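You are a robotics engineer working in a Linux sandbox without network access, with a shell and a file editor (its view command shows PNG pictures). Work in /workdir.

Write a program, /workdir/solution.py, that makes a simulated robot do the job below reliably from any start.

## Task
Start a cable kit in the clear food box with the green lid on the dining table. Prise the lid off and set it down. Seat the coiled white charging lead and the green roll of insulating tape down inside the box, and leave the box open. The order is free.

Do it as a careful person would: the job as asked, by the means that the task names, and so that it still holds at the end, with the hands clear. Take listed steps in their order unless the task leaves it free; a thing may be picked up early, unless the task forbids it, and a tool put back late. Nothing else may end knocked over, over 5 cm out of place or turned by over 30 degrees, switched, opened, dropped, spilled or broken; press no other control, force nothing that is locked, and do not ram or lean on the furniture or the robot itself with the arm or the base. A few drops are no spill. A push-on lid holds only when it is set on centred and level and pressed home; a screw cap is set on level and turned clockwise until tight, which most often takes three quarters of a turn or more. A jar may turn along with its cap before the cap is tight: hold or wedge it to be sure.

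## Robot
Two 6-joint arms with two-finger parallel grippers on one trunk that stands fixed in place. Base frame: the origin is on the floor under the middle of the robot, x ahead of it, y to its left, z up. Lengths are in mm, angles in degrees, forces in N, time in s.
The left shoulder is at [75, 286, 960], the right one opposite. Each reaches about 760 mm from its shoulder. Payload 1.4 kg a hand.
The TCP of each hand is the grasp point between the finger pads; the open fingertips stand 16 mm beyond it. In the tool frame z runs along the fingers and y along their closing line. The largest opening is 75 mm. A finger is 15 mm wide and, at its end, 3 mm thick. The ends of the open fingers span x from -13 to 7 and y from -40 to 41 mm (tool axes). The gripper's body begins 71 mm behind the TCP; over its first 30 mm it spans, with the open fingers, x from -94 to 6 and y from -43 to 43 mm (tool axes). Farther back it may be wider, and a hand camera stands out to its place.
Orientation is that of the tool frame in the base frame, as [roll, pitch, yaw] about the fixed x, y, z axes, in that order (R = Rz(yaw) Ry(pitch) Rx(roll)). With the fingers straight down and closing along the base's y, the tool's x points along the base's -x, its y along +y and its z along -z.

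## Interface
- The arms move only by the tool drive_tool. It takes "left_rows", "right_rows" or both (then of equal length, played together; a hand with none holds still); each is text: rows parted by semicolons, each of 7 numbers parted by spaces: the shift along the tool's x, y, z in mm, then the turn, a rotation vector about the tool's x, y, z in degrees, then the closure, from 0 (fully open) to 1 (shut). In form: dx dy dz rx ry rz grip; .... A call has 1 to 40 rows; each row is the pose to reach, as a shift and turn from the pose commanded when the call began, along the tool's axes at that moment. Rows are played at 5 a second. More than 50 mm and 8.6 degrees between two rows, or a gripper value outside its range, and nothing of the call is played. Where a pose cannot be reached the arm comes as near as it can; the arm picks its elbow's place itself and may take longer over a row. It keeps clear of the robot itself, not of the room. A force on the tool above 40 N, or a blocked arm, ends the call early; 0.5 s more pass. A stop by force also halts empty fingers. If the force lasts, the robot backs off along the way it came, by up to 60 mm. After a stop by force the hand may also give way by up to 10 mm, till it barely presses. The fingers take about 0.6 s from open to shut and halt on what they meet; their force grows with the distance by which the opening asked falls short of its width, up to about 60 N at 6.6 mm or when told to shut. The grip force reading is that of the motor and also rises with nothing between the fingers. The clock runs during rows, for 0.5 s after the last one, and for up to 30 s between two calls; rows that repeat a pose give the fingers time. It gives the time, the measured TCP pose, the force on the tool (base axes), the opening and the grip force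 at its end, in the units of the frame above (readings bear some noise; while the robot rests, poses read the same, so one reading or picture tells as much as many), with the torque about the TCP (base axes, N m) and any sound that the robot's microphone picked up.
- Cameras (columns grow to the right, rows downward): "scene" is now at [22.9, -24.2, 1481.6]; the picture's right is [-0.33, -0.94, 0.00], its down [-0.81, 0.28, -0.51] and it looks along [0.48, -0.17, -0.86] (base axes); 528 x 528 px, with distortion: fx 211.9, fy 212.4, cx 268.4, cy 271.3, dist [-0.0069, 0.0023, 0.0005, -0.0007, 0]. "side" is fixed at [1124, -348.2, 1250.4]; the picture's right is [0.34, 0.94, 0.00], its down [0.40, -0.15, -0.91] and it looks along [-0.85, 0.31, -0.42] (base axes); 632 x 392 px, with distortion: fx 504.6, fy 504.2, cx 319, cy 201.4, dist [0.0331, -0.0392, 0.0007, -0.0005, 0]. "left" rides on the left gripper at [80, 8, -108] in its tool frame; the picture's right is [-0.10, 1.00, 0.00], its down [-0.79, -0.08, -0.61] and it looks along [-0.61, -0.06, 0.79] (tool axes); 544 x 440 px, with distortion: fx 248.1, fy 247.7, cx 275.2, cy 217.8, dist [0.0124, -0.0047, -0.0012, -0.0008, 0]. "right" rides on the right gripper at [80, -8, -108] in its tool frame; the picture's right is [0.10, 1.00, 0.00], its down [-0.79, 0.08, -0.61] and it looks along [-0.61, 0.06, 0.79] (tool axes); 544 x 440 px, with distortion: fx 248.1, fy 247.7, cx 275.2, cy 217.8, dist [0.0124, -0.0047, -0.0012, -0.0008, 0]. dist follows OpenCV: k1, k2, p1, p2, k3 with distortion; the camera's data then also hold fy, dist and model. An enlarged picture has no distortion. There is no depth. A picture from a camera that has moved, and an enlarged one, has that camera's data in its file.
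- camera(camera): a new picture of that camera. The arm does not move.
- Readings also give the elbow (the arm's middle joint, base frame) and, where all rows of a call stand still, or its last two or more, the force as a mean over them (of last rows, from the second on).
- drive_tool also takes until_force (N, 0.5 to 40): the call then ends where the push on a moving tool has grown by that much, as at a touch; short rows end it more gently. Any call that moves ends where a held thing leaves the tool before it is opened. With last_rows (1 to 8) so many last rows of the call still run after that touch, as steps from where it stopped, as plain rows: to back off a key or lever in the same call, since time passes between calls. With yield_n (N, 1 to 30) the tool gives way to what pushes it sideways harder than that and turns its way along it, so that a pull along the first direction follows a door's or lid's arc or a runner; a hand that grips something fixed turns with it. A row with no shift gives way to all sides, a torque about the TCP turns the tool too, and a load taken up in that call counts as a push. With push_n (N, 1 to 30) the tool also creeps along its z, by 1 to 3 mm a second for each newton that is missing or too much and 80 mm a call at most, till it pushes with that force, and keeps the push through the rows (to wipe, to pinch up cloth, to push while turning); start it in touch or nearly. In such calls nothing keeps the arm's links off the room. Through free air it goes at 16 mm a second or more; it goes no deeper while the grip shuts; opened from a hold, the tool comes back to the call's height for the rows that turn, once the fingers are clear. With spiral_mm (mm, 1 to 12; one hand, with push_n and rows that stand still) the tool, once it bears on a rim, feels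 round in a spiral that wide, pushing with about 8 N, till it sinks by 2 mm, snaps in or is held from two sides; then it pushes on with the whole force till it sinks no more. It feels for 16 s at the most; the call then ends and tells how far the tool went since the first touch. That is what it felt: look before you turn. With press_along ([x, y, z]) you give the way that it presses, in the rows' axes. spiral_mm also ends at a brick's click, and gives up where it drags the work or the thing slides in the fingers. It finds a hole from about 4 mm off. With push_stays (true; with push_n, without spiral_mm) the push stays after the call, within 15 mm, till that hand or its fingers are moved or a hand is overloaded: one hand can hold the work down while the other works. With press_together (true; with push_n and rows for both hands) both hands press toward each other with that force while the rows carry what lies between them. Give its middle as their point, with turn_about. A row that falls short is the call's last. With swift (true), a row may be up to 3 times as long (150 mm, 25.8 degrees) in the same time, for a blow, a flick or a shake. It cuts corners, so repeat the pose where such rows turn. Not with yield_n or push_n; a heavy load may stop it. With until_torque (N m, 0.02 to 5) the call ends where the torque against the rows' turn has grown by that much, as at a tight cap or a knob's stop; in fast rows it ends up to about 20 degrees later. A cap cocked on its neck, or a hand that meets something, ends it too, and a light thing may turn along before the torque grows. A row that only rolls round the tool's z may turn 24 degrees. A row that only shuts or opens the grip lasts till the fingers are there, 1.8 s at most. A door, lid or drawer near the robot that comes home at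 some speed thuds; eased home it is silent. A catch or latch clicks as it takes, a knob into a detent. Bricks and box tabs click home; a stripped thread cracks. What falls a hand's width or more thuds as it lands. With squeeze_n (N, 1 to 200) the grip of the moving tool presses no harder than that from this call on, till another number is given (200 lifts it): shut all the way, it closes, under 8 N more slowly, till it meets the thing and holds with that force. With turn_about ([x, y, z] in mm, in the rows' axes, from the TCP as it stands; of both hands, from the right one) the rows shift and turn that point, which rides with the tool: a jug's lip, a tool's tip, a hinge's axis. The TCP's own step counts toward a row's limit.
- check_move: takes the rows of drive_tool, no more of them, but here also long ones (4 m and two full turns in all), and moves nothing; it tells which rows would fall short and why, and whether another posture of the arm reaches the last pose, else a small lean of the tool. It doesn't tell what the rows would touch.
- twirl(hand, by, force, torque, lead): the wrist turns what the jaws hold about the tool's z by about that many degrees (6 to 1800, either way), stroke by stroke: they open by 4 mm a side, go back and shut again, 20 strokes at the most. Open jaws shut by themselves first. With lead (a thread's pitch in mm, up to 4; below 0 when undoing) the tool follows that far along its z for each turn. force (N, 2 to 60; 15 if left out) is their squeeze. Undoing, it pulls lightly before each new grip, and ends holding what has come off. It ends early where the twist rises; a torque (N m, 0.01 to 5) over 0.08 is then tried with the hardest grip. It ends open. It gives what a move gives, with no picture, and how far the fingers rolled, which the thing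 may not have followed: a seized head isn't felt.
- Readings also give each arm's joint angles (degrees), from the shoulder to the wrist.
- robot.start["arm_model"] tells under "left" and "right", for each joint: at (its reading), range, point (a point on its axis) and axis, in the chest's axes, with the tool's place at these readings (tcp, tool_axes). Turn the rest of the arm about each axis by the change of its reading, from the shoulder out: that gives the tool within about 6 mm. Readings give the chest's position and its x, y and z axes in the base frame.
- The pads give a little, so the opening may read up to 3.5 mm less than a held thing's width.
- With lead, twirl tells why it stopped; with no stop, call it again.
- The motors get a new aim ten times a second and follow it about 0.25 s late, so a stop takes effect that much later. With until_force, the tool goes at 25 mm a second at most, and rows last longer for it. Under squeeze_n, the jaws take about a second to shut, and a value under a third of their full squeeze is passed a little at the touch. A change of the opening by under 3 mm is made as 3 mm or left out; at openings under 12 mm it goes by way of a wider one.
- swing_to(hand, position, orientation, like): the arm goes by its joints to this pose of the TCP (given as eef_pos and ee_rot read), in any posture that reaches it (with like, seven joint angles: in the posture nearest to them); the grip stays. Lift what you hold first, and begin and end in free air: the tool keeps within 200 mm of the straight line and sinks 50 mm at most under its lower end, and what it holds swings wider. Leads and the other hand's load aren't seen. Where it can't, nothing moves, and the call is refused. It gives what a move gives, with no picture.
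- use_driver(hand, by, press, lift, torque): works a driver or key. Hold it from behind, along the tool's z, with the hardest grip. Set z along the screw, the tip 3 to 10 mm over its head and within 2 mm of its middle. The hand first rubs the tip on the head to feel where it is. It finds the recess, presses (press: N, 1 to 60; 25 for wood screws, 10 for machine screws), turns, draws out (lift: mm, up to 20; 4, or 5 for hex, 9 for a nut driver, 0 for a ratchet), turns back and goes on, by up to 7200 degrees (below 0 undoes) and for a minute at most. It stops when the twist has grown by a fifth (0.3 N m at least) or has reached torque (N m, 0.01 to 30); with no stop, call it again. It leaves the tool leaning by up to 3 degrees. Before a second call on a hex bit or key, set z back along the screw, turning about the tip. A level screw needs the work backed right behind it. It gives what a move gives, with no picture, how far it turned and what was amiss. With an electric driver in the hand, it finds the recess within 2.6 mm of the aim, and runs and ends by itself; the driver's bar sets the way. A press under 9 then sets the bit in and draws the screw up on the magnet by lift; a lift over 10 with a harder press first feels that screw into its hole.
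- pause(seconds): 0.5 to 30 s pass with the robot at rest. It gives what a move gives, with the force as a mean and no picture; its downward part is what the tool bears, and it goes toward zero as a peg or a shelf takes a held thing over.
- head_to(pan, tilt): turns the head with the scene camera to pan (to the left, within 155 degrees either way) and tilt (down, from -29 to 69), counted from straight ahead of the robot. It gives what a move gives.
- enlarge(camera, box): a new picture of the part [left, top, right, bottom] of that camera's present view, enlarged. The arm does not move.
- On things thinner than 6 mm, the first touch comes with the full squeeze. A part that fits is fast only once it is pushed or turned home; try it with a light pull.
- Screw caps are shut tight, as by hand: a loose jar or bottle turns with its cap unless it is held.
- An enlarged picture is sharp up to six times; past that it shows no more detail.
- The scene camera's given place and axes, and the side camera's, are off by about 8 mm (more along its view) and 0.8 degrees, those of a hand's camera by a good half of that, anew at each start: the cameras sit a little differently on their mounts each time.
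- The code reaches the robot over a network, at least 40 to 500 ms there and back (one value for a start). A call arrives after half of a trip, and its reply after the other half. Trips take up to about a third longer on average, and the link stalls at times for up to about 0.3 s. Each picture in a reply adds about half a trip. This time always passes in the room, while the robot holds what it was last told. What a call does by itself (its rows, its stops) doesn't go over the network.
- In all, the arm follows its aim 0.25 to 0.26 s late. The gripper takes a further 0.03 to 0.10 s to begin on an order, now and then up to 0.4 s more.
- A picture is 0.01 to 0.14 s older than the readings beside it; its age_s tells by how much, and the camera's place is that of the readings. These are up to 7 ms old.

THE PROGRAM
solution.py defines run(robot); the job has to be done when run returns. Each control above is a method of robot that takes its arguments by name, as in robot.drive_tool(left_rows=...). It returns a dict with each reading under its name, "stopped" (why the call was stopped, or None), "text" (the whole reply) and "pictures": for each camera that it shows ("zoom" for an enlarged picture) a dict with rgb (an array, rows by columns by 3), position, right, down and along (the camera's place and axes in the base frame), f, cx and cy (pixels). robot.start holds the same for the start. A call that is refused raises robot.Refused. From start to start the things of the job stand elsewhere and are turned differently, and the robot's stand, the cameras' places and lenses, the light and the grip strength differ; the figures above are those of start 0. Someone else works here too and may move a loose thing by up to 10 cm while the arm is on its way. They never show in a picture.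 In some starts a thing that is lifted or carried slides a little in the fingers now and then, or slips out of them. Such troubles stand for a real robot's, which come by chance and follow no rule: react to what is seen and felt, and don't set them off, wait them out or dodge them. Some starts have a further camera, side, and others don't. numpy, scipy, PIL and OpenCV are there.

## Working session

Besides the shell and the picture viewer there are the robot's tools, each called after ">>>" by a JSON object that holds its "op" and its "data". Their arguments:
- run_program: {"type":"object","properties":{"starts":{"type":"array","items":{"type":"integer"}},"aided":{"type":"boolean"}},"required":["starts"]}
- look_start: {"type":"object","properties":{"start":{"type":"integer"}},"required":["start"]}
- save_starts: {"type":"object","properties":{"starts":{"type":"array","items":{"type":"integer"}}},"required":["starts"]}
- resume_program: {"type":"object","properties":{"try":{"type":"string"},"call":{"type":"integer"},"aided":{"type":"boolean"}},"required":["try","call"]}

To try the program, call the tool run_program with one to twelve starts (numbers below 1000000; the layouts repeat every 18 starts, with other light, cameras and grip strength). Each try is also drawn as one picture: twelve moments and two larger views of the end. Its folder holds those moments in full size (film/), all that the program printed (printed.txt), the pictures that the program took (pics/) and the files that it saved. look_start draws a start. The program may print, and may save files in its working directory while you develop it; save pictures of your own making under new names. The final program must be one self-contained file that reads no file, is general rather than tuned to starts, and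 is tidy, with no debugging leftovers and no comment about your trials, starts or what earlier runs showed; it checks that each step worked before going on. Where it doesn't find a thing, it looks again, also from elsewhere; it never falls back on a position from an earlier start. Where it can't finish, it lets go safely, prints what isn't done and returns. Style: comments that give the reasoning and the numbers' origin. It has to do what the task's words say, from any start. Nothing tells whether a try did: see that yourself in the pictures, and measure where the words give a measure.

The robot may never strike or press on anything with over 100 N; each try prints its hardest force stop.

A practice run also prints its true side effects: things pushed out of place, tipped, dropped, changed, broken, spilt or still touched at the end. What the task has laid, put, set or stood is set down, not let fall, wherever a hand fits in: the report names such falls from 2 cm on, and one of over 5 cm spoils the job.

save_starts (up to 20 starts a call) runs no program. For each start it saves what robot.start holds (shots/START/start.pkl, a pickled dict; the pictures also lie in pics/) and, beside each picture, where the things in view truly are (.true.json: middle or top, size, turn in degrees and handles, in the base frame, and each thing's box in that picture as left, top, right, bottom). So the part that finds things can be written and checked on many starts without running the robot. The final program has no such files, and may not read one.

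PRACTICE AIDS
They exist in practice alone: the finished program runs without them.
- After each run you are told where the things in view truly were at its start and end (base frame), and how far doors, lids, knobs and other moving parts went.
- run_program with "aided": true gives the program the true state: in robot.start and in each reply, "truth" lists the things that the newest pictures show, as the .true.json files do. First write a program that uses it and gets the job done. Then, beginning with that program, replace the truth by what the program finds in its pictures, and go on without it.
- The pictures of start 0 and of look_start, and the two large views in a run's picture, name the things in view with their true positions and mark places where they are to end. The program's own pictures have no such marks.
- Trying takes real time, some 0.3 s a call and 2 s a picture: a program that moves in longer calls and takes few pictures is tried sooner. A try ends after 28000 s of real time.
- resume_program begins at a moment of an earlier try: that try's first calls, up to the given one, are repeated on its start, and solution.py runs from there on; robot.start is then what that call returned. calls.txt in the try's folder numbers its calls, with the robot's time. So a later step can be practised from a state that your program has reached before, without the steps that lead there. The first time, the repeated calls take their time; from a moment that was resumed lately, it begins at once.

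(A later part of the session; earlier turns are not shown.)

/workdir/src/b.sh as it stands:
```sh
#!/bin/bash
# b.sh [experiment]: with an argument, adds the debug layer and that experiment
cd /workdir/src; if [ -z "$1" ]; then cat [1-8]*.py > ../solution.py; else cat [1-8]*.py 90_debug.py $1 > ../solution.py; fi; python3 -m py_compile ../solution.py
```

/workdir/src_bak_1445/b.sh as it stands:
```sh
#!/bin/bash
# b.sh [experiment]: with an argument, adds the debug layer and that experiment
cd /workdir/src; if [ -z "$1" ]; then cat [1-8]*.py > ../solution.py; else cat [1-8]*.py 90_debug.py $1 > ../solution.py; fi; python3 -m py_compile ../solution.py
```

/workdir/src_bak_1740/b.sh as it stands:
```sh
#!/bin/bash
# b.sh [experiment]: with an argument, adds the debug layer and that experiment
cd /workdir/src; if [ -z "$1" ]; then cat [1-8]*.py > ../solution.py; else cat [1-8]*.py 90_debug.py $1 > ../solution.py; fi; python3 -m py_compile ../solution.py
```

```bash
cd /workdir/src; ./b.sh; wc /workdir/solution.py; sed -n 1,330p /workdir/solution.py
```

```text
 1657 10981 81474 /workdir/solution.py
"""Opens the food box, lays its lid on the table and seats the coiled lead and the tape in the box.

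Lengths are in mm, angles in degrees, forces in N. A pose is a pair (position, matrix of axes).
"""
import collections
import itertools

import cv2
import numpy as np
from scipy import ndimage
from scipy.optimize import least_squares
from scipy.spatial import ConvexHull, KDTree
from scipy.spatial.transform import Rotation

UP = np.array([0.0, 0.0, 1.0])
WIDEST = 75.0  # the largest opening of a hand


class Trouble(Exception):
    """A step cannot be finished."""


class Stuck(Trouble):
    """The lid does not leave the box."""


class NoSeat(Trouble):
    """An item finds too little room in the box."""


# ---------------------------------------------------------------- geometry

def turn(vector):
    """The matrix of a rotation vector."""
    return cv2.Rodrigues(np.radians(np.asarray(vector, float)))[0]


def turn_of(matrix):
    """The rotation vector of a matrix."""
    return np.degrees(Rotation.from_matrix(matrix).as_rotvec())


def length(vector):
    return float(np.linalg.norm(vector))


def unit(vector):
    return np.asarray(vector, float) / length(vector)


def level(heading):
    """The level unit vector of a heading."""
    return turn(UP * heading)[:, 0]


def heading_of(vector):
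    return float(np.degrees(np.arctan2(vector[1], vector[0])))


def wrapped(angle, period=360):
    return (angle + period / 2) % period - period / 2


def aim(heading, pitch, roll=0):
    """Tool axes with the fingers along a heading and pitched down; unrolled, they close level."""
    return turn(UP * heading) @ turn([0, 90 + pitch, 0]) @ turn(UP * roll)


def placed(pose, points):
    """Points given in the frame of a pose, in the frame that the pose is given in."""
    return pose[0] + np.asarray(points, float) @ pose[1].T


def within(pose, points):
    """The inverse of placed."""
    return (np.asarray(points, float) - pose[0]) @ pose[1]


def chain(outer, inner):
    return placed(outer, inner[0]), outer[1] @ inner[1]


def lying(x, y, z, yaw):
    """The pose of a thing that lies level."""
    return np.array([x, y, z], float), turn(UP * yaw)


def yaw_of(pose):
    return heading_of(pose[1][:, 0])


def ring(a, b, z, power=2.0, count=72):
    """Points of the level curve |x/a|^power + |y/b|^power = 1."""
    angles = np.arange(count) * 2 * np.pi / count
    c, s = np.cos(angles), np.sin(angles)
    radius = (abs(c) ** power + abs(s) ** power) ** (-1 / power)
    return np.c_[a * radius * c, b * radius * s, np.full(count, float(z))]


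# The things' shapes, measured in pictures. The lid's frame is at the middle of its top, x along it.
LID_A, LID_B, LID_THICK, SQUARENESS = 92.1, 67.6, 9.0, 4.9
LID_TOP = ring(LID_A - 1, LID_B - 1, 0, SQUARENESS)
LID = np.r_[LID_TOP, ring(LID_A, LID_B, -1, SQUARENESS), ring(LID_A, LID_B, -8.5, SQUARENESS)]
SHUT_HEIGHT = 73.0  # the top of the shut box over the table
USUAL_TABLE = 760.0  # a dining table's height: a first guess, which the calibration refines


# ---------------------------------------------------------------- arms

# The joints' springs in N m per radian, from how far the tool yields to a known push.
JOINT_SPRING = np.array([80, 80, 80, 10, 10, 10.0])
JOINT_MARGIN = 3.0  # targets keep this far from the joints' ends, which leaves room for corrections
LEAST_BEND = 28.0  # of the elbow: a straighter arm swings about, and its force reading runs wild
STICKING = 12.0  # friction holds a stretched arm up to this far off its command; that is under 2 N
MM_PER_DEGREE = 0.5  # where a pose is not fully in reach, the tool's turn gives way before its place


class Arm:
    """One arm. Its joints truly stand at their readings plus `offset`, which calibration finds."""

    def __init__(self, start, side):
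        model = start["arm_model"][side]
        chest = np.array(start["chest position"], float), np.array(start["chest axes"], float).T
        self.side, self.sign = side, 1 if side == "left" else -1
        self.real = [i for i, axis in enumerate(model["axis"]) if length(axis) > 0.5]
        self.zero = np.array(model["at"], float)[self.real]
        self.low, self.high = np.array(model["range"], float)[self.real].T
        self.usable = self.low + JOINT_MARGIN, self.high - JOINT_MARGIN
        self.usable[0][2] = LEAST_BEND
        self.points = placed(chest, model["point"])[self.real]
        self.axes = np.array([unit(chest[1] @ model["axis"][i]) for i in self.real])
        self.tool = placed(chest, model["tcp"]), chest[1] @ Rotation.from_matrix(
            np.array(model["tool_axes"], float).T).as_matrix()
        self.offset = np.zeros(6)
        self.mount = np.zeros(3)  # the hand camera's true place less its given one, in tool axes
        self.read(start)
        self.command, self.gap_command = self.q.copy(), self.gap

    def read(self, reply):
        side = self.side
        self.reading = (np.array(reply[side + "_eef_pos"], float),
                        Rotation.from_euler("xyz", reply[side + "_ee_rot"], degrees=True).as_matrix())
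        self.gap = reply[side + "_finger_gap"]
        # The pose is given more finely than the angles, so the angles are taken from it.
        angles = np.array(reply[side + "_joint angles"], float)[self.real]
        self.q = self.solve(self.reading, angles, np.zeros(6), self.low - 5, self.high + 5)[0]

    def forward(self, q):
        """The tool's pose at these angles, and its shift and turn per radian of each joint."""
        R, shift, points, axes = np.eye(3), np.zeros(3), [], []
        for point, axis, angle in zip(self.points, self.axes, q - self.zero):
            points.append(R @ point + shift)
            axes.append(R @ axis)
            step = turn(axis * angle)
            shift, R = shift + R @ (point - step @ point), R @ step
        pose = chain((shift, R), self.tool)
        return pose, np.r_[np.cross(axes, pose[0] - np.array(points)).T, np.transpose(axes)]

    def solve(self, pose, q, offset, low, high):
        """Damped Newton steps to the angles that come nearest to a pose; gives them and the miss."""
        q = np.clip(q, low, high)
        for _ in range(40):
            (p, R), J = self.forward(q + offset)
            error = np.r_[pose[0] - p, turn_of(pose[1] @ R.T) * MM_PER_DEGREE]
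            J = np.r_[np.radians(J[:3]), J[3:] * MM_PER_DEGREE]
            free = np.ones(6)
            for _ in range(2):  # the second pass leaves out the joints that press on their ends
                A = J * free
                step = np.linalg.solve(A.T @ A + 0.01 * np.eye(6), A.T @ error)
                free = free * ~(((q <= low) & (step < 0)) | ((q >= high) & (step > 0)))
            if abs(step).max() < 0.005:
                break
            q = np.clip(q + step * min(1, 20 / abs(step).max()), low, high)
        return q, length(error)

    def nearest(self, pose, near):
        """The usable readings at which the tool truly comes nearest to a pose, and the miss."""
        low, high = self.usable
        q, miss = self.solve(pose, near, self.offset, low, high)
        # With the wrist also bent aside and rolled, the fourth joint stalls before its end.
        most = high[3] - abs(q[4] - 90) * np.sin(np.radians(q[5])) ** 2 / 5
        if q[3] > most:
            return self.solve(pose, q, self.offset, low, np.r_[high[:3], most, high[4:]])
        return q, miss

    def angles(self, pose, near=None):
        return self.nearest(pose, self.q if near is None else near)[0]

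    def reaches(self, pose):
        return self.nearest(pose, self.zero)[1] < 0.5

    def pose_at(self, q):
        return self.forward(q + self.offset)[0]

    @property
    def pose(self):
        return self.pose_at(self.q)

    def line(self, pose, speed, start):
        """Angles along the straight way from the angles `start` to a pose, one set for each row."""
        p, R = self.pose_at(start)
        shift, spin = pose[0] - p, turn_of(pose[1] @ R.T)
        count = int(max(length(shift) / speed, length(spin) / min(7, speed / 3))) + 1
        path = [start]
        for part in np.arange(1, count + 1) / count:
            path.append(self.angles((p + shift * part, turn(spin * part) @ R), path[-1]))
        return path

    def pressing(self, pose, force, point):
        """The command at which the springs hold the tool at a pose while its point pushes so."""
        q = self.angles(pose)
        (_, R), J = self.forward(q + self.offset)
        torque = (J[:3].T @ force + J[3:].T @ np.cross(R @ point, force)) / 1000
        return q + np.degrees(torque / JOINT_SPRING)

    def row(self, q, origin):
        p, R = self.forward(q)[0]
        return np.r_[within(origin, p), turn_of(origin[1].T @ R)]

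    def rows(self, path):
        """The rows of drive_tool for angles along a way."""
        origin = self.forward(self.command)[0]
        grip = float(np.clip(1 - self.gap_command / WIDEST, 0, 1))
        return "; ".join(" ".join(f"{v:.3f}" for v in [*self.row(q, origin), grip]) for q in path)

    def row_sized(self, a, b):
        """Whether the step between two sets of angles is within a row's 50 mm and 8.6 degrees."""
        step = self.row(b, self.forward(a)[0])
        return length(step[:3]) < 47 and length(step[3:]) < 8.2


def resampled(path, count):
    """That many evenly spread steps along a way, without its beginning."""
    path = np.array(path)
    at = np.arange(1, count + 1) * (len(path) - 1) / count
    return np.array([np.interp(at, np.arange(len(path)), column) for column in path.T]).T


class Body:
    """Both arms and the cameras, in the terms of the calibrated room."""

    def __init__(self, robot):
        self.robot = robot
        self.left, self.right = self.arms = [Arm(robot.start, side) for side in ("left", "right")]
        self.head_error = np.zeros(6)  # the scene camera's true shift and turn from its given pose
        self.table = USUAL_TABLE
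        self.sounds = ""

    def other(self, arm):
        return self.right if arm is self.left else self.left

    def call(self, name, **arguments):
        try:
            reply = getattr(self.robot, name)(**arguments)
        except self.robot.Refused as refusal:
            raise Trouble(f"the robot refused a call ({refusal})") from refusal
        self.sounds += str(reply.get("heard") or "")
        if "left_eef_pos" in reply:
            for arm in self.arms:
                arm.read(reply)
        return reply

    def play(self, paths, hold=0, **options):
        """Drives arms along ways of angles, together. False if the robot stopped by itself."""
        paths = {arm: np.clip(path, arm.low + 0.5, arm.high - 0.5) for arm, path in paths.items()}
        count = max(len(path) for path in paths.values()) - 1
        while True:
            steps = {arm: resampled(path, count) for arm, path in paths.items()}
            if all(arm.row_sized(a, b) for arm, path in steps.items()
                   for a, b in zip([paths[arm][0], *path], path)):
                break
            count += 1 + count // 4
        steps = {arm: np.r_[path, np.repeat(path[-1:], hold, 0)] for arm, path in steps.items()}
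        for first in range(0, count + hold, 40):
            part = {arm: path[first:first + 40] for arm, path in steps.items()}
            reply = self.call("drive_tool", **options,
                              **{arm.side + "_rows": arm.rows(path) for arm, path in part.items()})
            for arm, path in part.items():
                arm.command = arm.q.copy() if reply["stopped"] else path[-1]
            if reply["stopped"]:
                return False
        return True

    def drive(self, paths, hold):
        if not self.play(paths, hold):
            raise Trouble("an arm met something on its way")

    def go(self, targets, speed=30, exact=False):
        """Moves tools straight to poses, `speed` mm a row. Friction leaves a tool some millimetres
        short; with `exact`, what is missing is added to the command, twice at the most."""
        paths = {arm: arm.line(pose, speed, arm.command) for arm, pose in targets.items()}
        self.drive(paths, hold=3 if speed >= 15 else 1)  # a soft arm needs time to come to rest
        goals = {arm: arm.command.copy() for arm in targets}
        for _ in range(2 if exact else 0):
            off = {arm: q for arm, q in goals.items() if length(arm.pose_at(q)[0] - arm.pose[0]) > 1.5}
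            if off:
                self.ease({arm: arm.command + q - arm.q for arm, q in off.items()})

    def ease(self, commands, rows=2):
        """Moves the commands to other angles, joint by joint."""
        self.drive({arm: np.linspace(arm.command, q, rows + 1) for arm, q in commands.items()}, hold=1)

    def creep(self, arm, pose, speed=5):
        """A short, straight move into possible contact. Gives how far the tool ends above the pose.
        What is missing is added in steps, till the command leads by more than friction explains."""
        lead, goal = np.clip(arm.command - arm.q, -0.7, 0.7), arm.angles(pose)
        self.drive({arm: [arm.command, *(arm.line(pose, speed, arm.q)[1:] + lead)]}, hold=1)
        for step in range(5):
            miss = arm.pose_at(goal)[0] - arm.pose[0]
            near = length(miss) < 2 or (step > 0 and miss[2] > -4 and length(miss[:2]) < 3)
            if near or length(arm.pose_at(arm.command)[0] - arm.pose[0]) > 2 * STICKING:
                break
            self.ease({arm: arm.command + (goal - arm.q) * min(0.8, 8 / length(miss))})
        return arm.pose[0][2] - pose[0][2]

    def shift(self, arm, by):
        """Creeps by that much from where a tool is."""
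        self.creep(arm, (arm.pose[0] + by, arm.pose[1]), 7)

    def rise(self, arm, height, speed=15):
        """Takes a tool straight up, till it is that high over the table."""
        self.go({arm: (np.r_[arm.pose[0][:2], self.table + height], arm.pose[1])}, speed)

    def grip(self, gaps, squeeze=200):
        """Sets the fingers' openings with the arms at rest."""
        for arm, gap in gaps.items():
            arm.gap_command = gap
        self.play({arm: [arm.command] * 2 for arm in gaps}, hold=2, squeeze_n=squeeze)

    def look(self, arm=None, box=None):
```

>>> {"op": "run_program", "data": {"starts": [108,109,110,111,112,113]}}

```text
start 108: the program ran to its end; ended at 304 s after 225 calls; force stops 0; side effects: none; picture: runs/076_start108/film.png
truly, at the start (base frame, mm): food box middle [530.0, -50.0, 795.0], turned 0.0 degrees; coiled charging lead middle [524.0, -319.0, 771.0], turned -144.0 degrees; food box top [530.0, -50.0, 764.0], turned 0.0 degrees; insulating tape middle [530.0, 107.0, 769.0], turned -125.0 degrees; lid middle [530.0, -50.0, 828.0], turned 0.0 degrees
truly, at the end (base frame, mm): food box middle [527.0, -57.0, 795.0], turned -1.0 degrees; coiled charging lead middle [551.0, -62.0, 775.0], turned -26.0 degrees; food box top [527.0, -57.0, 764.0], turned -1.0 degrees; insulating tape middle [481.0, -35.0, 773.0], turned -136.0 degrees
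truly, parts that move: salt mill top turns from 0 (shut) to 360 (open) degrees: 0 at the start, 0 to 0 on the way, 0 at the end; pepper mill top turns from 0 (shut) to 360 (open) degrees: 0 at the start, 0 to 0 on the way, 0 at the end; wallet flap turns from 0 (shut) to 175 (open) degrees: -0 at the start, -0 to -0 on the way, -0 at the end
Trouble: the lid's seal has not given.
Trouble: the tape is not where it was seen.
The lid is off, and the lead and the tape lie in the open box.

start 109: the program ran to its end; ended at 311 s after 218 calls; force stops 0; side effects: none; picture: runs/076_start109/film.png
truly, at the start (base frame, mm): food box middle [530.0, 0.0, 795.0], turned 0.0 degrees; coiled charging lead middle [589.0, -289.0, 771.0], turned 52.0 degrees; insulating tape middle [563.0, 191.0, 769.0], turned -39.0 degrees; lid middle [530.0, 0.0, 828.0], turned 0.0 degrees
truly, at the end (base frame, mm): food box middle [528.0, -5.0, 795.0], turned -5.0 degrees; coiled charging lead middle [557.0, -17.0, 775.0], turned 164.0 degrees; food box top [528.0, -5.0, 764.0], turned -5.0 degrees; insulating tape middle [485.0, 4.0, 773.0], turned -33.0 degrees
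truly, parts that move: salt mill top turns from 0 (shut) to 360 (open) degrees: 0 at the start, 0 to 0 on the way, 0 at the end; pepper mill top turns from 0 (shut) to 360 (open) degrees: 0 at the start, 0 to 0 on the way, 0 at the end; wallet flap turns from 0 (shut) to 175 (open) degrees: -0 at the start, -0 to -0 on the way, -0 at the end
Trouble: the lid's seal has not given.
The lid is off, and the lead and the tape lie in the open box.

start 110: the program ran to its end; ended at 270 s after 179 calls; force stops 0; side effects: none; picture: runs/076_start110/film.png
truly, at the start (base frame, mm): food box middle [480.0, -50.0, 795.0], turned 0.0 degrees; coiled charging lead middle [594.0, -291.0, 771.0], turned 135.0 degrees; food box top [480.0, -50.0, 764.0], turned 0.0 degrees; insulating tape middle [568.0, 164.0, 769.0], turned 135.0 degrees; lid middle [480.0, -50.0, 828.0], turned 0.0 degrees
truly, at the end (base frame, mm): food box middle [475.0, -59.0, 795.0], turned 0.0 degrees; coiled charging lead middle [500.0, -66.0, 775.0], turned 150.0 degrees; food box top [475.0, -59.0, 764.0], turned 0.0 degrees; insulating tape middle [430.0, -36.0, 773.0], turned 138.0 degrees; lid middle [476.0, 259.0, 765.0], turned 28.0 degrees
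truly, parts that move: salt mill top turns from 0 (shut) to 360 (open) degrees: 0 at the start, 0 to 0 on the way, 0 at the end; pepper mill top turns from 0 (shut) to 360 (open) degrees: 0 at the start, 0 to 0 on the way, 0 at the end; wallet flap turns from 0 (shut) to 175 (open) degrees: -0 at the start, -0 to -0 on the way, -0 at the end
The lid is off, and the lead and the tape lie in the open box.

start 111: the program ran to its end; ended at 245 s after 181 calls; force stops 0; side effects: none; picture: runs/076_start111/film.png
truly, at the start (base frame, mm): food box middle [530.0, -50.0, 795.0], turned 0.0 degrees; coiled charging lead middle [471.0, -281.0, 771.0], turned -86.0 degrees; insulating tape middle [579.0, 76.0, 769.0], turned 140.0 degrees; lid middle [530.0, -50.0, 828.0], turned 0.0 degrees
truly, at the end (base frame, mm): food box middle [540.0, -43.0, 795.0], turned 1.0 degrees; coiled charging lead middle [562.0, -47.0, 775.0], turned -35.0 degrees; food box top [540.0, -43.0, 764.0], turned 1.0 degrees; insulating tape middle [493.0, -20.0, 773.0], turned -154.0 degrees; lid middle [659.0, -216.0, 765.0], turned -28.0 degrees
truly, parts that move: salt mill top turns from 0 (shut) to 360 (open) degrees: 0 at the start, 0 to 0 on the way, 0 at the end; pepper mill top turns from 0 (shut) to 360 (open) degrees: 0 at the start, 0 to 0 on the way, 0 at the end; wallet flap turns from 0 (shut) to 175 (open) degrees: -0 at the start, -0 to -0 on the way, -0 at the end
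The lid is off, and the lead and the tape lie in the open box.

start 112: the program ran to its end; ended at 258 s after 178 calls; force stops 0; side effects: none; picture: runs/076_start112/film.png
truly, at the start (base frame, mm): food box middle [530.0, 50.0, 795.0], turned 0.0 degrees; coiled charging lead middle [647.0, -231.0, 771.0], turned -40.0 degrees; food box top [530.0, 50.0, 764.0], turned 0.0 degrees; insulating tape middle [500.0, 252.0, 769.0], turned -52.0 degrees; lid middle [530.0, 50.0, 828.0], turned 0.0 degrees
truly, at the end (base frame, mm): food box middle [530.0, 42.0, 795.0], turned -3.0 degrees; coiled charging lead middle [561.0, 39.0, 775.0], turned -20.0 degrees; food box top [530.0, 42.0, 764.0], turned -3.0 degrees; insulating tape middle [482.0, 26.0, 773.0], turned -48.0 degrees; lid middle [667.0, 208.0, 765.0], turned 22.0 degrees
truly, parts that move: salt mill top turns from 0 (shut) to 360 (open) degrees: 0 at the start, 0 to 0 on the way, 0 at the end; pepper mill top turns from 0 (shut) to 360 (open) degrees: 0 at the start, 0 to 0 on the way, 0 at the end; wallet flap turns from 0 (shut) to 175 (open) degrees: -0 at the start, -0 to -0 on the way, -0 at the end
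The lid is off, and the lead and the tape lie in the open box.

start 113: the program ran to its end; ended at 359 s after 221 calls; force stops 0; side effects: none; picture: runs/076_start113/film.png
truly, at the start (base frame, mm): food box middle [530.0, 50.0, 795.0], turned 0.0 degrees; coiled charging lead middle [512.0, -82.0, 771.0], turned 33.0 degrees; food box top [530.0, 50.0, 764.0], turned 0.0 degrees; insulating tape middle [505.0, 199.0, 769.0], turned 36.0 degrees; lid middle [530.0, 50.0, 828.0], turned 0.0 degrees
truly, at the end (base frame, mm): food box middle [531.0, 16.0, 795.0], turned 2.0 degrees; coiled charging lead middle [557.0, 18.0, 775.0], turned 11.0 degrees; food box top [531.0, 16.0, 764.0], turned 2.0 degrees; insulating tape middle [484.0, -4.0, 773.0], turned 41.0 degrees; lid middle [535.0, 295.0, 765.0], turned 33.0 degrees
truly, parts that move: salt mill top turns from 0 (shut) to 360 (open) degrees: 0 at the start, 0 to 0 on the way, 0 at the end; pepper mill top turns from 0 (shut) to 360 (open) degrees: 0 at the start, 0 to 0 on the way, 0 at the end; wallet flap turns from 0 (shut) to 175 (open) degrees: -0 at the start, -0 to -0 on the way, -0 at the end
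Trouble: the tape is not where it was seen.
Trouble: the box comes along with the lid.
The lid is off, and the lead and the tape lie in the open box.
```

```bash
sed -n 330,760p /workdir/solution.py
```

```text
    def look(self, arm=None, box=None):
        """A new view from a hand's camera or, with no arm, the head's; with a box, enlarged."""
        name = arm.side if arm else "scene"
        if box is None:
            picture = self.call("camera", camera=name)["pictures"][name]
        else:
            picture = self.call("enlarge", camera=name, box=[int(v) for v in box])["pictures"]["zoom"]
        return View(self, picture, arm)

    def look_closely(self, view, point, radius):
        """An enlarged view of that much around a point, from the camera that took a whole view."""
        height, width = view.rgb.shape[:2]
        # An enlargement is sharp up to six times.
        part = np.clip(2 * radius * view.focal / length(point - view.pose[0]) / height, 1 / 6, 1)
        half = np.array([width, height]) * part / 2
        middle = np.clip(view.pixels(point), half, [width, height] - half)
        return self.look(view.arm, [*(middle - half), *(middle + half)])


# ---------------------------------------------------------------- pictures

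FINE = 248.0  # a hand camera's focal length: misfits are counted in its pixels


class View:
    """A picture with its camera's place, which follows later changes of the calibration."""

    def __init__(self, body, picture, arm):
        self.body, self.arm, self.rgb, self.focal = body, arm, picture["rgb"], picture["f"]
        self.matrix = np.array([[picture["f"], 0, picture["cx"]],
                                [0, picture.get("fy", picture["f"]), picture["cy"]], [0, 0, 1.0]])
        self.distortion = np.array(picture.get("dist", [0] * 5), float)
        axes = np.array([picture["right"], picture["down"], picture["along"]], float).T
        self.given = np.array(picture["position"], float), Rotation.from_matrix(axes).as_matrix()
        if arm:
            self.q = arm.q.copy()
            self.on_tool = within(arm.reading, self.given[0]), arm.reading[1].T @ self.given[1]

    @property
    def pose(self):
        if self.arm:
            return chain(self.arm.pose_at(self.q), (self.on_tool[0] + self.arm.mount, self.on_tool[1]))
        return chain(self.given, (self.body.head_error[:3], turn(self.body.head_error[3:])))

    def pixels(self, points):
        """Where points of the room show. Those beside or behind the camera land outside the picture."""
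        local = within(self.pose, points)
        flat = np.clip(local[..., :2] / np.maximum(local[..., 2:], 1e-3), -2.5, 2.5).reshape(-1, 2)
        x, y = flat.T
        k1, k2, p1, p2, k3 = self.distortion[:5]
        r2 = np.minimum(x * x + y * y, 3.0)
        radial = 1 + r2 * (k1 + r2 * (k2 + r2 * k3))
        bent = np.c_[x * radial + 2 * p1 * x * y + p2 * (r2 + 2 * x * x),
                     y * radial + 2 * p2 * x * y + p1 * (r2 + 2 * y * y), np.ones_like(x)]
        return (bent @ self.matrix.T)[:, :2].reshape(local.shape[:-1] + (2,))

    def slopes(self, pixels):
        """The rays of pixels, as x / z and y / z in the camera's axes."""
        pixels = np.asarray(pixels, np.float64).reshape(-1, 1, 2)
        return cv2.undistortPoints(pixels, self.matrix, self.distortion).reshape(-1, 2)

    def shows(self, points, border=3):
        pixels = self.pixels(points)
        return ((pixels >= border) & (pixels < np.array(self.rgb.shape[1::-1]) - border)).all(-1)

    def scale(self, point):
        """The pixels per mm at a point."""
        return self.focal / max(within(self.pose, point)[2], 50)

    def plan(self, picture, middle, reach, grain):
        """A picture of this view laid on the level plane through a point: its values, the points
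        they belong to, and which of them are in view."""
        steps = np.arange(-reach, reach + grain / 2, grain)
        points = middle + np.stack([*np.meshgrid(steps, steps), np.zeros((len(steps),) * 2)], -1)
        values = cv2.remap(picture, self.pixels(points).astype(np.float32), None, cv2.INTER_LINEAR)
        return values, points, self.shows(points, 1)


def blobs(mask, least):
    """The connected parts of a mask with at least that many pixels, the largest first."""
    _, labels, stats, _ = cv2.connectedComponentsWithStats(mask.astype(np.uint8))
    order = 1 + np.argsort(-stats[1:, cv2.CC_STAT_AREA])
    return [labels == i for i in order if stats[i, cv2.CC_STAT_AREA] >= least]


def hull_of(pixels):
    return cv2.convexHull(pixels.round().astype(np.int32))


def disc(radius):
    return cv2.getStructuringElement(cv2.MORPH_ELLIPSE, (2 * round(radius) + 1,) * 2)


def greenness(rgb):
    """How far green outweighs both other colours. The 25 keeps the grain of dark parts from counting."""
    smooth = cv2.GaussianBlur(rgb.astype(np.float32), (0, 0), 0.7)
    return (smooth[..., 1] - np.maximum(smooth[..., 0], smooth[..., 2])) / (smooth[..., 1] + 25)


def paleness(rgb):
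    """High for white, middling for the milky box, and low for wood, green and the dark hands."""
    smooth = cv2.GaussianBlur(rgb.astype(np.float32), (0, 0), 0.7)
    return smooth.min(2) / (smooth.max(2) + 100)


def strandedness(rgb, scale):
    """High where white strands and gaps take turns within a centimetre, and low on anything smooth.
    Unlike whiteness, this tells the lead from the milky box and from the gloss on the table."""
    smooth = cv2.GaussianBlur(rgb.astype(np.float32), (0, 0), 0.5)
    white, probe = smooth.min(2), disc(max(2, 5 * scale))
    high, low, brightest = (cv2.morphologyEx(picture, way, probe) for picture, way in (
        (white, cv2.MORPH_CLOSE), (white, cv2.MORPH_OPEN), (smooth.max(2), cv2.MORPH_CLOSE)))
    return np.minimum((high - low) / (high + 100) * (high / (brightest + 1)) ** 2, 0.25)


def green(rgb):
    return cv2.morphologyEx((greenness(rgb) > 0.07).astype(np.uint8), cv2.MORPH_OPEN, np.ones((3, 3)))


def border_points(rgb, mask):
    """Points of a blob's outer border, set to a fraction of a pixel where the colour is half way.
    Stretches along something black are left out: there a finger hides the true border."""
    contours, _ = cv2.findContours(mask.astype(np.uint8), cv2.RETR_EXTERNAL, cv2.CHAIN_APPROX_NONE)
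    points = max(contours, key=len)[:, 0].astype(float)
    smooth = ndimage.gaussian_filter1d(points, 2.5, axis=0, mode="wrap")
    along = np.roll(smooth, -1, 0) - np.roll(smooth, 1, 0)
    outward = along[:, ::-1] * [-1, 1] / (np.linalg.norm(along, axis=1, keepdims=True) + 1e-9)
    keep = ((points > 5) & (points < np.array(mask.shape[::-1]) - 6)).all(1)
    keep &= np.arange(len(points)) % max(2, len(points) // 200) == 0
    points, outward = points[keep], outward[keep]
    if not len(points):
        return points
    steps = np.arange(-3.5, 4.6, 0.5)
    across = (points[:, None] + steps[:, None] * outward[:, None]).astype(np.float32)
    colours = cv2.remap(rgb.astype(np.float32), across, None, cv2.INTER_LINEAR)
    inner, outer = colours[:, :3].mean(1, keepdims=True), colours[:, -3:].mean(1, keepdims=True)
    change = outer - inner
    outside = np.clip(((colours - inner) * change).sum(-1) / ((change ** 2).sum(-1) + 1e-6), 0, 1)
    points = points + (steps[-1] + 0.25 - outside.sum(1, keepdims=True) * 0.5) * outward
    return points[outer[:, 0].max(1) > 75]


def outline_misfit(camera, points, slopes):
    """How far rays pass outside the outline of a convex thing, in pixels of a hand camera."""
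    local = within(camera, points)
    local = local[local[:, 2] > 8]
    if len(local) < 20:
        return np.full(len(slopes), FINE)
    sides = ConvexHull(local[:, :2] / local[:, 2:], qhull_options="QJ").equations
    return (slopes @ sides[:, :2].T + sides[:, 2]).max(1) * FINE


def green_border(view, points):
    """The rays to the border of the green that lies nearest to where a thing is expected."""
    expected = np.zeros(view.rgb.shape[:2], np.uint8)
    cv2.fillConvexPoly(expected, hull_of(view.pixels(points)), 1)
    away = ndimage.distance_transform_edt(1 - expected)
    parts = blobs(green(view.rgb), max(40, expected.sum() / 30))[:5]
    far = [np.median(away[part]) for part in parts]
    border = [border_points(view.rgb, part) for part, d in zip(parts, far) if d < min(far) + 10]
    border = np.concatenate(border) if border else []
    return view.slopes(border) if len(border) >= 20 else None


def robust_fit(misfit, spread, scales=(8, 3, 1, 0.4), x=np.zeros(6)):
    """The changes that make most misfits small, each change being expected within its spread.
    The misfits that count are narrowed down step by step, so that stray points drop out."""
    def residuals(x, scale):
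        d = misfit(x)  # neighbours share their errors, so all together count as ten points
        return np.r_[np.sign(d) * scale * np.sqrt(np.log1p((d / scale) ** 2) * 10 / len(d)), x / spread]
    for scale in scales:
        x = least_squares(residuals, x, args=(scale * 2,), x_scale=spread, max_nfev=20).x
    return x


def fit_lid(view, guess, spread, pivot=None):
    """Fits the lid to its outline, beginning at a guess; `spread` tells how far that may be off in
    shift and in turn about a pivot. Gives the pose and the rays on its outline, or None."""
    slopes = green_border(view, placed(guess, LID))
    if slopes is None:
        return None
    camera, pivot = view.pose, guess[0] if pivot is None else pivot

    def moved(x):
        spin = turn(x[3:])
        return pivot + spin @ (guess[0] - pivot) + x[:3], spin @ guess[1]

    def whole(x):
        return outline_misfit(camera, placed(moved(x), LID), slopes)

    def skirt(x):  # a window's glare can wash the colour out of the top
        return np.maximum(whole(x), -outline_misfit(camera, placed(moved(x), LID_TOP), slopes))

    near = max(0.4, min(1.2, 1.5 * FINE / view.focal))
    fits = [(misfit, robust_fit(misfit, np.array(spread, float))) for misfit in (whole, skirt)]
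    shares = [np.mean(abs(misfit(x)) < near) for misfit, x in fits]
    x = fits[int(shares[1] > shares[0] + 0.02)][1]
    rays = slopes[abs(whole(x)) < near]
    return (moved(x), rays) if max(shares) >= 0.4 and len(rays) >= 20 else None


def lid_in_plan(view, middle, reach):
    """A rough pose of the lid, if a green patch of its size lies near a point and at its height."""
    grain = 3.0
    colours, points, _ = view.plan(view.rgb, middle - UP * LID_THICK / 2, reach, grain)
    # A disc wider than the tape's wall fits into the lid alone, which parts the two where they meet.
    broad = cv2.morphologyEx(green(colours), cv2.MORPH_OPEN, disc(22 / grain))
    for part in blobs(broad, 0.5 * 4 * LID_A * LID_B / grain ** 2):
        (x, y), (a, b), angle = cv2.minAreaRect(points[part][:, :2].astype(np.float32))
        if a < b:
            a, b, angle = b, a, angle + 90
        if abs(a - 2 * LID_A) < 30 and abs(b - 2 * LID_B) < 30:
            return lying(x, y, middle[2], wrapped(angle, 180))
    return None


# ---------------------------------------------------------------- the things

class Kind:
    """A thing whose outline from above is the curve |x/a|^power + |y/b|^power = 1. Its frame is at
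    the middle of its top. `shape` are points on its hull, `cue` tells it from the table, and `hole`
    is the part of its half sizes that shows the ground."""

    def __init__(self, name, a, b, height, power, cue, shape, hole=0.0):
        self.name, self.a, self.b, self.height, self.power = name, a, b, height, power
        self.cue, self.shape, self.hole = cue, np.concatenate(shape), hole

    def likeness(self, view, point):
        """How much each pixel of a view looks like the thing, if that lies near a point."""
        return self.cue(view.rgb, view.scale(point)) if self.cue is strandedness else self.cue(view.rgb)

    def outside(self, local):
        """About how far points in the thing's frame lie outside its outline, seen from above."""
        x, y = abs(local[..., 0]) + 1e-6, abs(local[..., 1]) + 1e-6
        size = ((x / self.a) ** self.power + (y / self.b) ** self.power) ** (1 / self.power)
        slope = np.hypot((x / self.a / size) ** (self.power - 1) / self.a,
                         (y / self.b / size) ** (self.power - 1) / self.b)
        return (size - 1) / slope

    def room(self, pose, points):
        """How near a set of points, or each of several, comes to the thing."""
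        local = within(pose, points)
        return np.maximum(self.outside(local), local[..., 2]).min(-1)


LID_KIND = Kind("lid", LID_A, LID_B, LID_THICK, SQUARENESS, greenness, [LID])
BOX = Kind("box", 88.0, 65.0, 69.0, SQUARENESS, paleness,
           [ring(88, 65, 0, SQUARENESS), ring(82, 59, -64, SQUARENESS), ring(79, 56, -69, SQUARENESS)])
TAPE = Kind("tape", 31.0, 31.0, 19.0, 2.0, greenness, [ring(31, 31, 0), ring(31, 31, -19)], 0.35)
COIL = Kind("lead", 47.0, 34.0, 22.0, 2.0, strandedness, [ring(47, 34, -2), ring(47, 34, -20)], 0.4)


def spot(view, kind, middle, reach, yaws=range(0, 180, 15)):
    """Rough poses of a thing whose top lies near a point, with their contrast, the likeliest first.
    Its outline is laid on the picture everywhere and compared with what is just outside, sector by
    sector. Two sectors of eight may be hidden; a patch of sun or a long edge fails in more."""
    camera, plane = view.pose[0], middle - UP * kind.height / 2
    grain, band = (4.0, 12) if kind is BOX else (np.clip(length(plane - camera) / view.focal, 2, 3), 8)
    picture, points, shown = view.plan(kind.likeness(view, plane), plane, reach + 1.6 * kind.a, grain)
    picture[~shown] = np.median(picture[shown]) if shown.any() else 0
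    half = int((kind.a + band + kind.height) / grain)
    rows, columns = np.mgrid[-half:half + 1, -half:half + 1]
    sectors = (np.arctan2(rows, columns) / np.pi * 4).round().astype(int) % 8

    def mean_over(mask):
        return cv2.filter2D(picture.astype(np.float32), -1, (mask / max(mask.sum(), 1)).astype(np.float32))

    yaws = [0] if kind.a == kind.b else list(yaws)
    scores = []
    for yaw in yaws:
        sight = placed(lying(*middle, yaw), kind.shape) - camera
        shadow = camera + sight * (plane - camera)[2] / sight[:, 2:] - plane
        inside = np.zeros(sectors.shape, np.uint8)
        cv2.fillConvexPoly(inside, hull_of(shadow[:, :2] / grain + half), 1)
        depth = grain * ndimage.distance_transform_edt(inside)
        depth -= grain * ndimage.distance_transform_edt(1 - inside)
        hole = mean_over(depth > depth.max() - kind.hole * kind.b) if kind.hole else -np.inf
        contrasts = [mean_over((sectors == i) & (depth > 0) & (depth <= band))
                     - np.maximum(mean_over((sectors == i) & (depth < 0) & (depth >= -band)), hole)
                     for i in range(8)]
        scores.append(np.sort(contrasts, 0)[2:5].mean(0))
    best = np.where(abs(points - plane).max(2) <= reach, np.max(scores, 0), -1)
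    peaks = np.argwhere((best == ndimage.maximum_filter(best, int(kind.b / grain))) & (best > 0.015))
    return [(best[i, j], lying(*points[i, j, :2], middle[2], yaws[np.argmax(np.array(scores)[:, i, j])]))
            for i, j in sorted(peaks, key=lambda peak: -best[tuple(peak)])[:4]]


def edges_near(view, picture, points, reach):
    """Looks across the outline of points for the outermost place where a picture's value falls steeply.
    Gives the rays to these places, and at how many places the outline is in view."""
    corners = cv2.convexHull(view.pixels(points).astype(np.float32))[:, 0].astype(float)
    corners = np.r_[corners, corners[:1]]
    run = np.r_[0, np.cumsum(np.linalg.norm(np.diff(corners, axis=0), axis=1))]
    outline = np.stack([np.interp(np.arange(120) * run[-1] / 120, run, c) for c in corners.T], 1)
    along = np.roll(outline, -1, 0) - np.roll(outline, 1, 0)
    outward = along[:, ::-1] * [1, -1] / (np.linalg.norm(along, axis=1, keepdims=True) + 1e-9)
    scale = view.scale(points.mean(0))
    steps = np.arange(-reach * scale - 3, reach * scale + 3, 0.25)
    across = outline[:, None] + steps[:, None] * outward[:, None]
    seen = ((across >= 0) & (across < np.array(picture.shape[::-1]) - 1)).all((1, 2))
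    values = cv2.remap(picture, across.astype(np.float32), None, cv2.INTER_LINEAR)
    fall = -ndimage.gaussian_filter1d(values, 4, axis=1, order=1, mode="nearest")
    steep = (fall == ndimage.maximum_filter1d(fall, 9, axis=1)) & (fall > 0.5 * fall.max(1, keepdims=True))
    steep &= fall > 0.0015  # per quarter pixel; the wood's own figure stays below this
    last = len(steps) - 1 - np.argmax(steep[:, ::-1], 1)
    edges = across[np.arange(len(across)), last][seen & steep.any(1)]
    return (view.slopes(edges) if len(edges) else edges), seen.sum()


def fit_edges(view, kind, guess, spread, reach=10):
    """Fits a thing to its edges, beginning at a guess; `spread` tells how far that may be off in
    shift and turn. Gives the pose and the part of its outline that agrees."""
    camera, picture, share = view.pose, kind.likeness(view, guess[0]), 0.0
    scale = FINE / length(guess[0] - camera[0])  # of misfits, per mm

    def moved(x):
        return guess[0] + x[:3], turn(x[3:]) @ guess[1]

    def misfit(x):
        return outline_misfit(camera, placed(moved(x), kind.shape), slopes) / scale

    x = np.zeros(6)
    for width in (reach, 5):
        slopes, seen = edges_near(view, picture, placed(moved(x), kind.shape), width)
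        if len(slopes) < 25:
            return guess, 0.0
        x = robust_fit(misfit, np.array(spread, float), (width / 3, 0.8), x)
        share = (abs(misfit(x)) < 2.2).sum() / max(seen, 70)
    return moved(x), share


def locate(view, kind, middle, reach, yaws=range(0, 180, 15)):
    """The level poses at which a thing shows near a point, the likeliest first, each with the part
    of its outline that agrees."""
    # Only a near view can judge a small thing's height; from afar, the known height is surer.
    near = length(middle - view.pose[0]) < 280
    spread = [8, 8, 4, 1.5, 1.5, 10] if near else [8, 8, 0.5, 0.3, 0.3, 10]
    for contrast, rough in spot(view, kind, middle, reach, yaws)[:3]:
        pose, share = fit_edges(view, kind, rough, spread)
        # In the milky box a thing still gives 0.09 and 0.5. Glare halves the contrast, not the share.
        if share > 0.45 and contrast > (0.03 if share > 0.7 else 0.06):
            yield lying(*pose[0], yaw_of(pose)), share


def shows_green(view, tape):
    """Whether the tape's wall is green at this pose; anything white is also greener than wood."""
    points = placed(tape, ring(25, 25, 0))
    columns, rows = view.pixels(points[view.shows(points)]).astype(int).T
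    return green(view.rgb)[rows, columns].sum() > len(points) / 5


# ---------------------------------------------------------------- calibration

# The corner of a fingertip that its camera sees as the finger's apex, with the hand wide open.
APEX = np.array([4.0, 39.0, 16.0])
FINGER_BOX = [170, 120, 380, 290]  # the part of a hand's picture that holds both tips
# The looks at the lid: how far beside its middle they aim, and their heading, slope, distance and
# roll. They span the postures of the job, and keep the two hands 7 cm apart.
STANCES = ((35, 65, 28, 380, 0), (35, 55, 25, 290, 50), (35, 88, 38, 250, 0), (35, 55, 42, 340, 20),
           (60, 35, 45, 370, -15), (100, 8, 42, 280, 0))
WORK_MIDDLE = np.array([550.0, 0.0, 0.0])  # the middle of what both arms reach on a table


def finger_apexes(wide, shut, expected):
    """The pixels of the fingertips, from what changes between a wide and a shut hand."""
    a, b = (np.log(cv2.GaussianBlur(view.rgb.astype(np.float32), (0, 0), 1) + 20) for view in (wide, shut))
    # The exposure changes too: it is read off the background above the tips, where not burnt out.
    background = np.maximum(a, b).max(2) < np.log(250)
    background[len(background) * 2 // 3:] = False
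    exposure = np.median((a - b)[background], axis=0) if background.any() else 0
    changed = (np.linalg.norm(a - b - exposure, axis=2) > 0.45).astype(np.uint8)
    changed = cv2.morphologyEx(changed, cv2.MORPH_OPEN, np.ones((3, 3)))
    zoom, apexes = wide.focal / FINE, []
    for u, v in expected:
        left, top = int(max(u - 28 * zoom, 0)), int(max(v - 30 * zoom, 0))
        parts = blobs(changed[top:int(v + 30 * zoom), left:int(u + 28 * zoom)], 30)
        if not parts:
            return None
        rows, columns = np.nonzero(parts[0])
        apexes.append([left + columns[rows < rows.min() + 2 * zoom].mean(), top + rows.min()])
    return np.array(apexes)


def calibrate_mounts(body, arms):
    """Finds where each hand's camera truly sits from how it sees its own fingertips.
    Gives the arms for which the tips did not show clearly."""
    body.grip({arm: WIDEST for arm in arms})
    wide = {arm: body.look(arm, FINGER_BOX) for arm in arms}
    body.grip({arm: 0 for arm in arms})
    unsure = []
    for arm in arms:
        shut = body.look(arm, FINGER_BOX)
        tips = placed(arm.pose, APEX * [[1, -1, 1], [1, 0, 1], [1, 1, 1]])
        arm.mount = np.zeros(3)
        found = finger_apexes(wide[arm], shut, shut.pixels(tips))
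        if found is not None:
            fit = least_squares(lambda d: (shut.pixels(tips - arm.pose[1] @ d) - found).ravel(), arm.mount)
            # The stated error is about 5 mm, and a good fit misses by a pixel of the whole picture.
            if length(fit.x) < 22 and abs(fit.fun).max() < 1.5 * shut.focal / FINE:
                arm.mount = fit.x
                continue
        unsure.append(arm)
    body.grip({arm: WIDEST for arm in arms})
    return unsure


def viewing(arm, point, heading, slope, distance, roll=0):
    """The pose that shows a point to a hand's camera from that direction and distance, in the open
    part of the picture: 17 degrees from the tool's z, between the picture's edge and the fingers."""
    sight = aim(heading, slope, roll)
    axes = sight @ turn([0, 17, 0])
    return point - distance * sight[:, 2] - axes @ [80, 8 * arm.sign, -108], axes


def stand_back(body, arms=None):
    """Takes hands up and out to the sides, where they hide none of the table from the head."""
    arms = arms or body.arms
    height = body.table + 230
    low = {arm: (np.r_[arm.pose[0][:2], height - 60], arm.pose[1]) for arm in arms
           if arm.pose[0][2] < height - 80}
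    if low:
        body.go(low)
    body.go({arm: (np.array([340, 410 * arm.sign, height]), aim(-30 * arm.sign, 55)) for arm in arms}, 40)


def side_views(body, middle):
    """The table around a point as the hands see it from the sides, each view with its aim."""
    for (ahead, aside), arm in itertools.product(((0, 20), (80, 160), (-60, 160)), body.arms):
        place = middle + [ahead, aside * arm.sign, 0]
        body.go({arm: viewing(arm, place, -50 * arm.sign, 60, 320)}, 40)
        view = body.look(arm)
```

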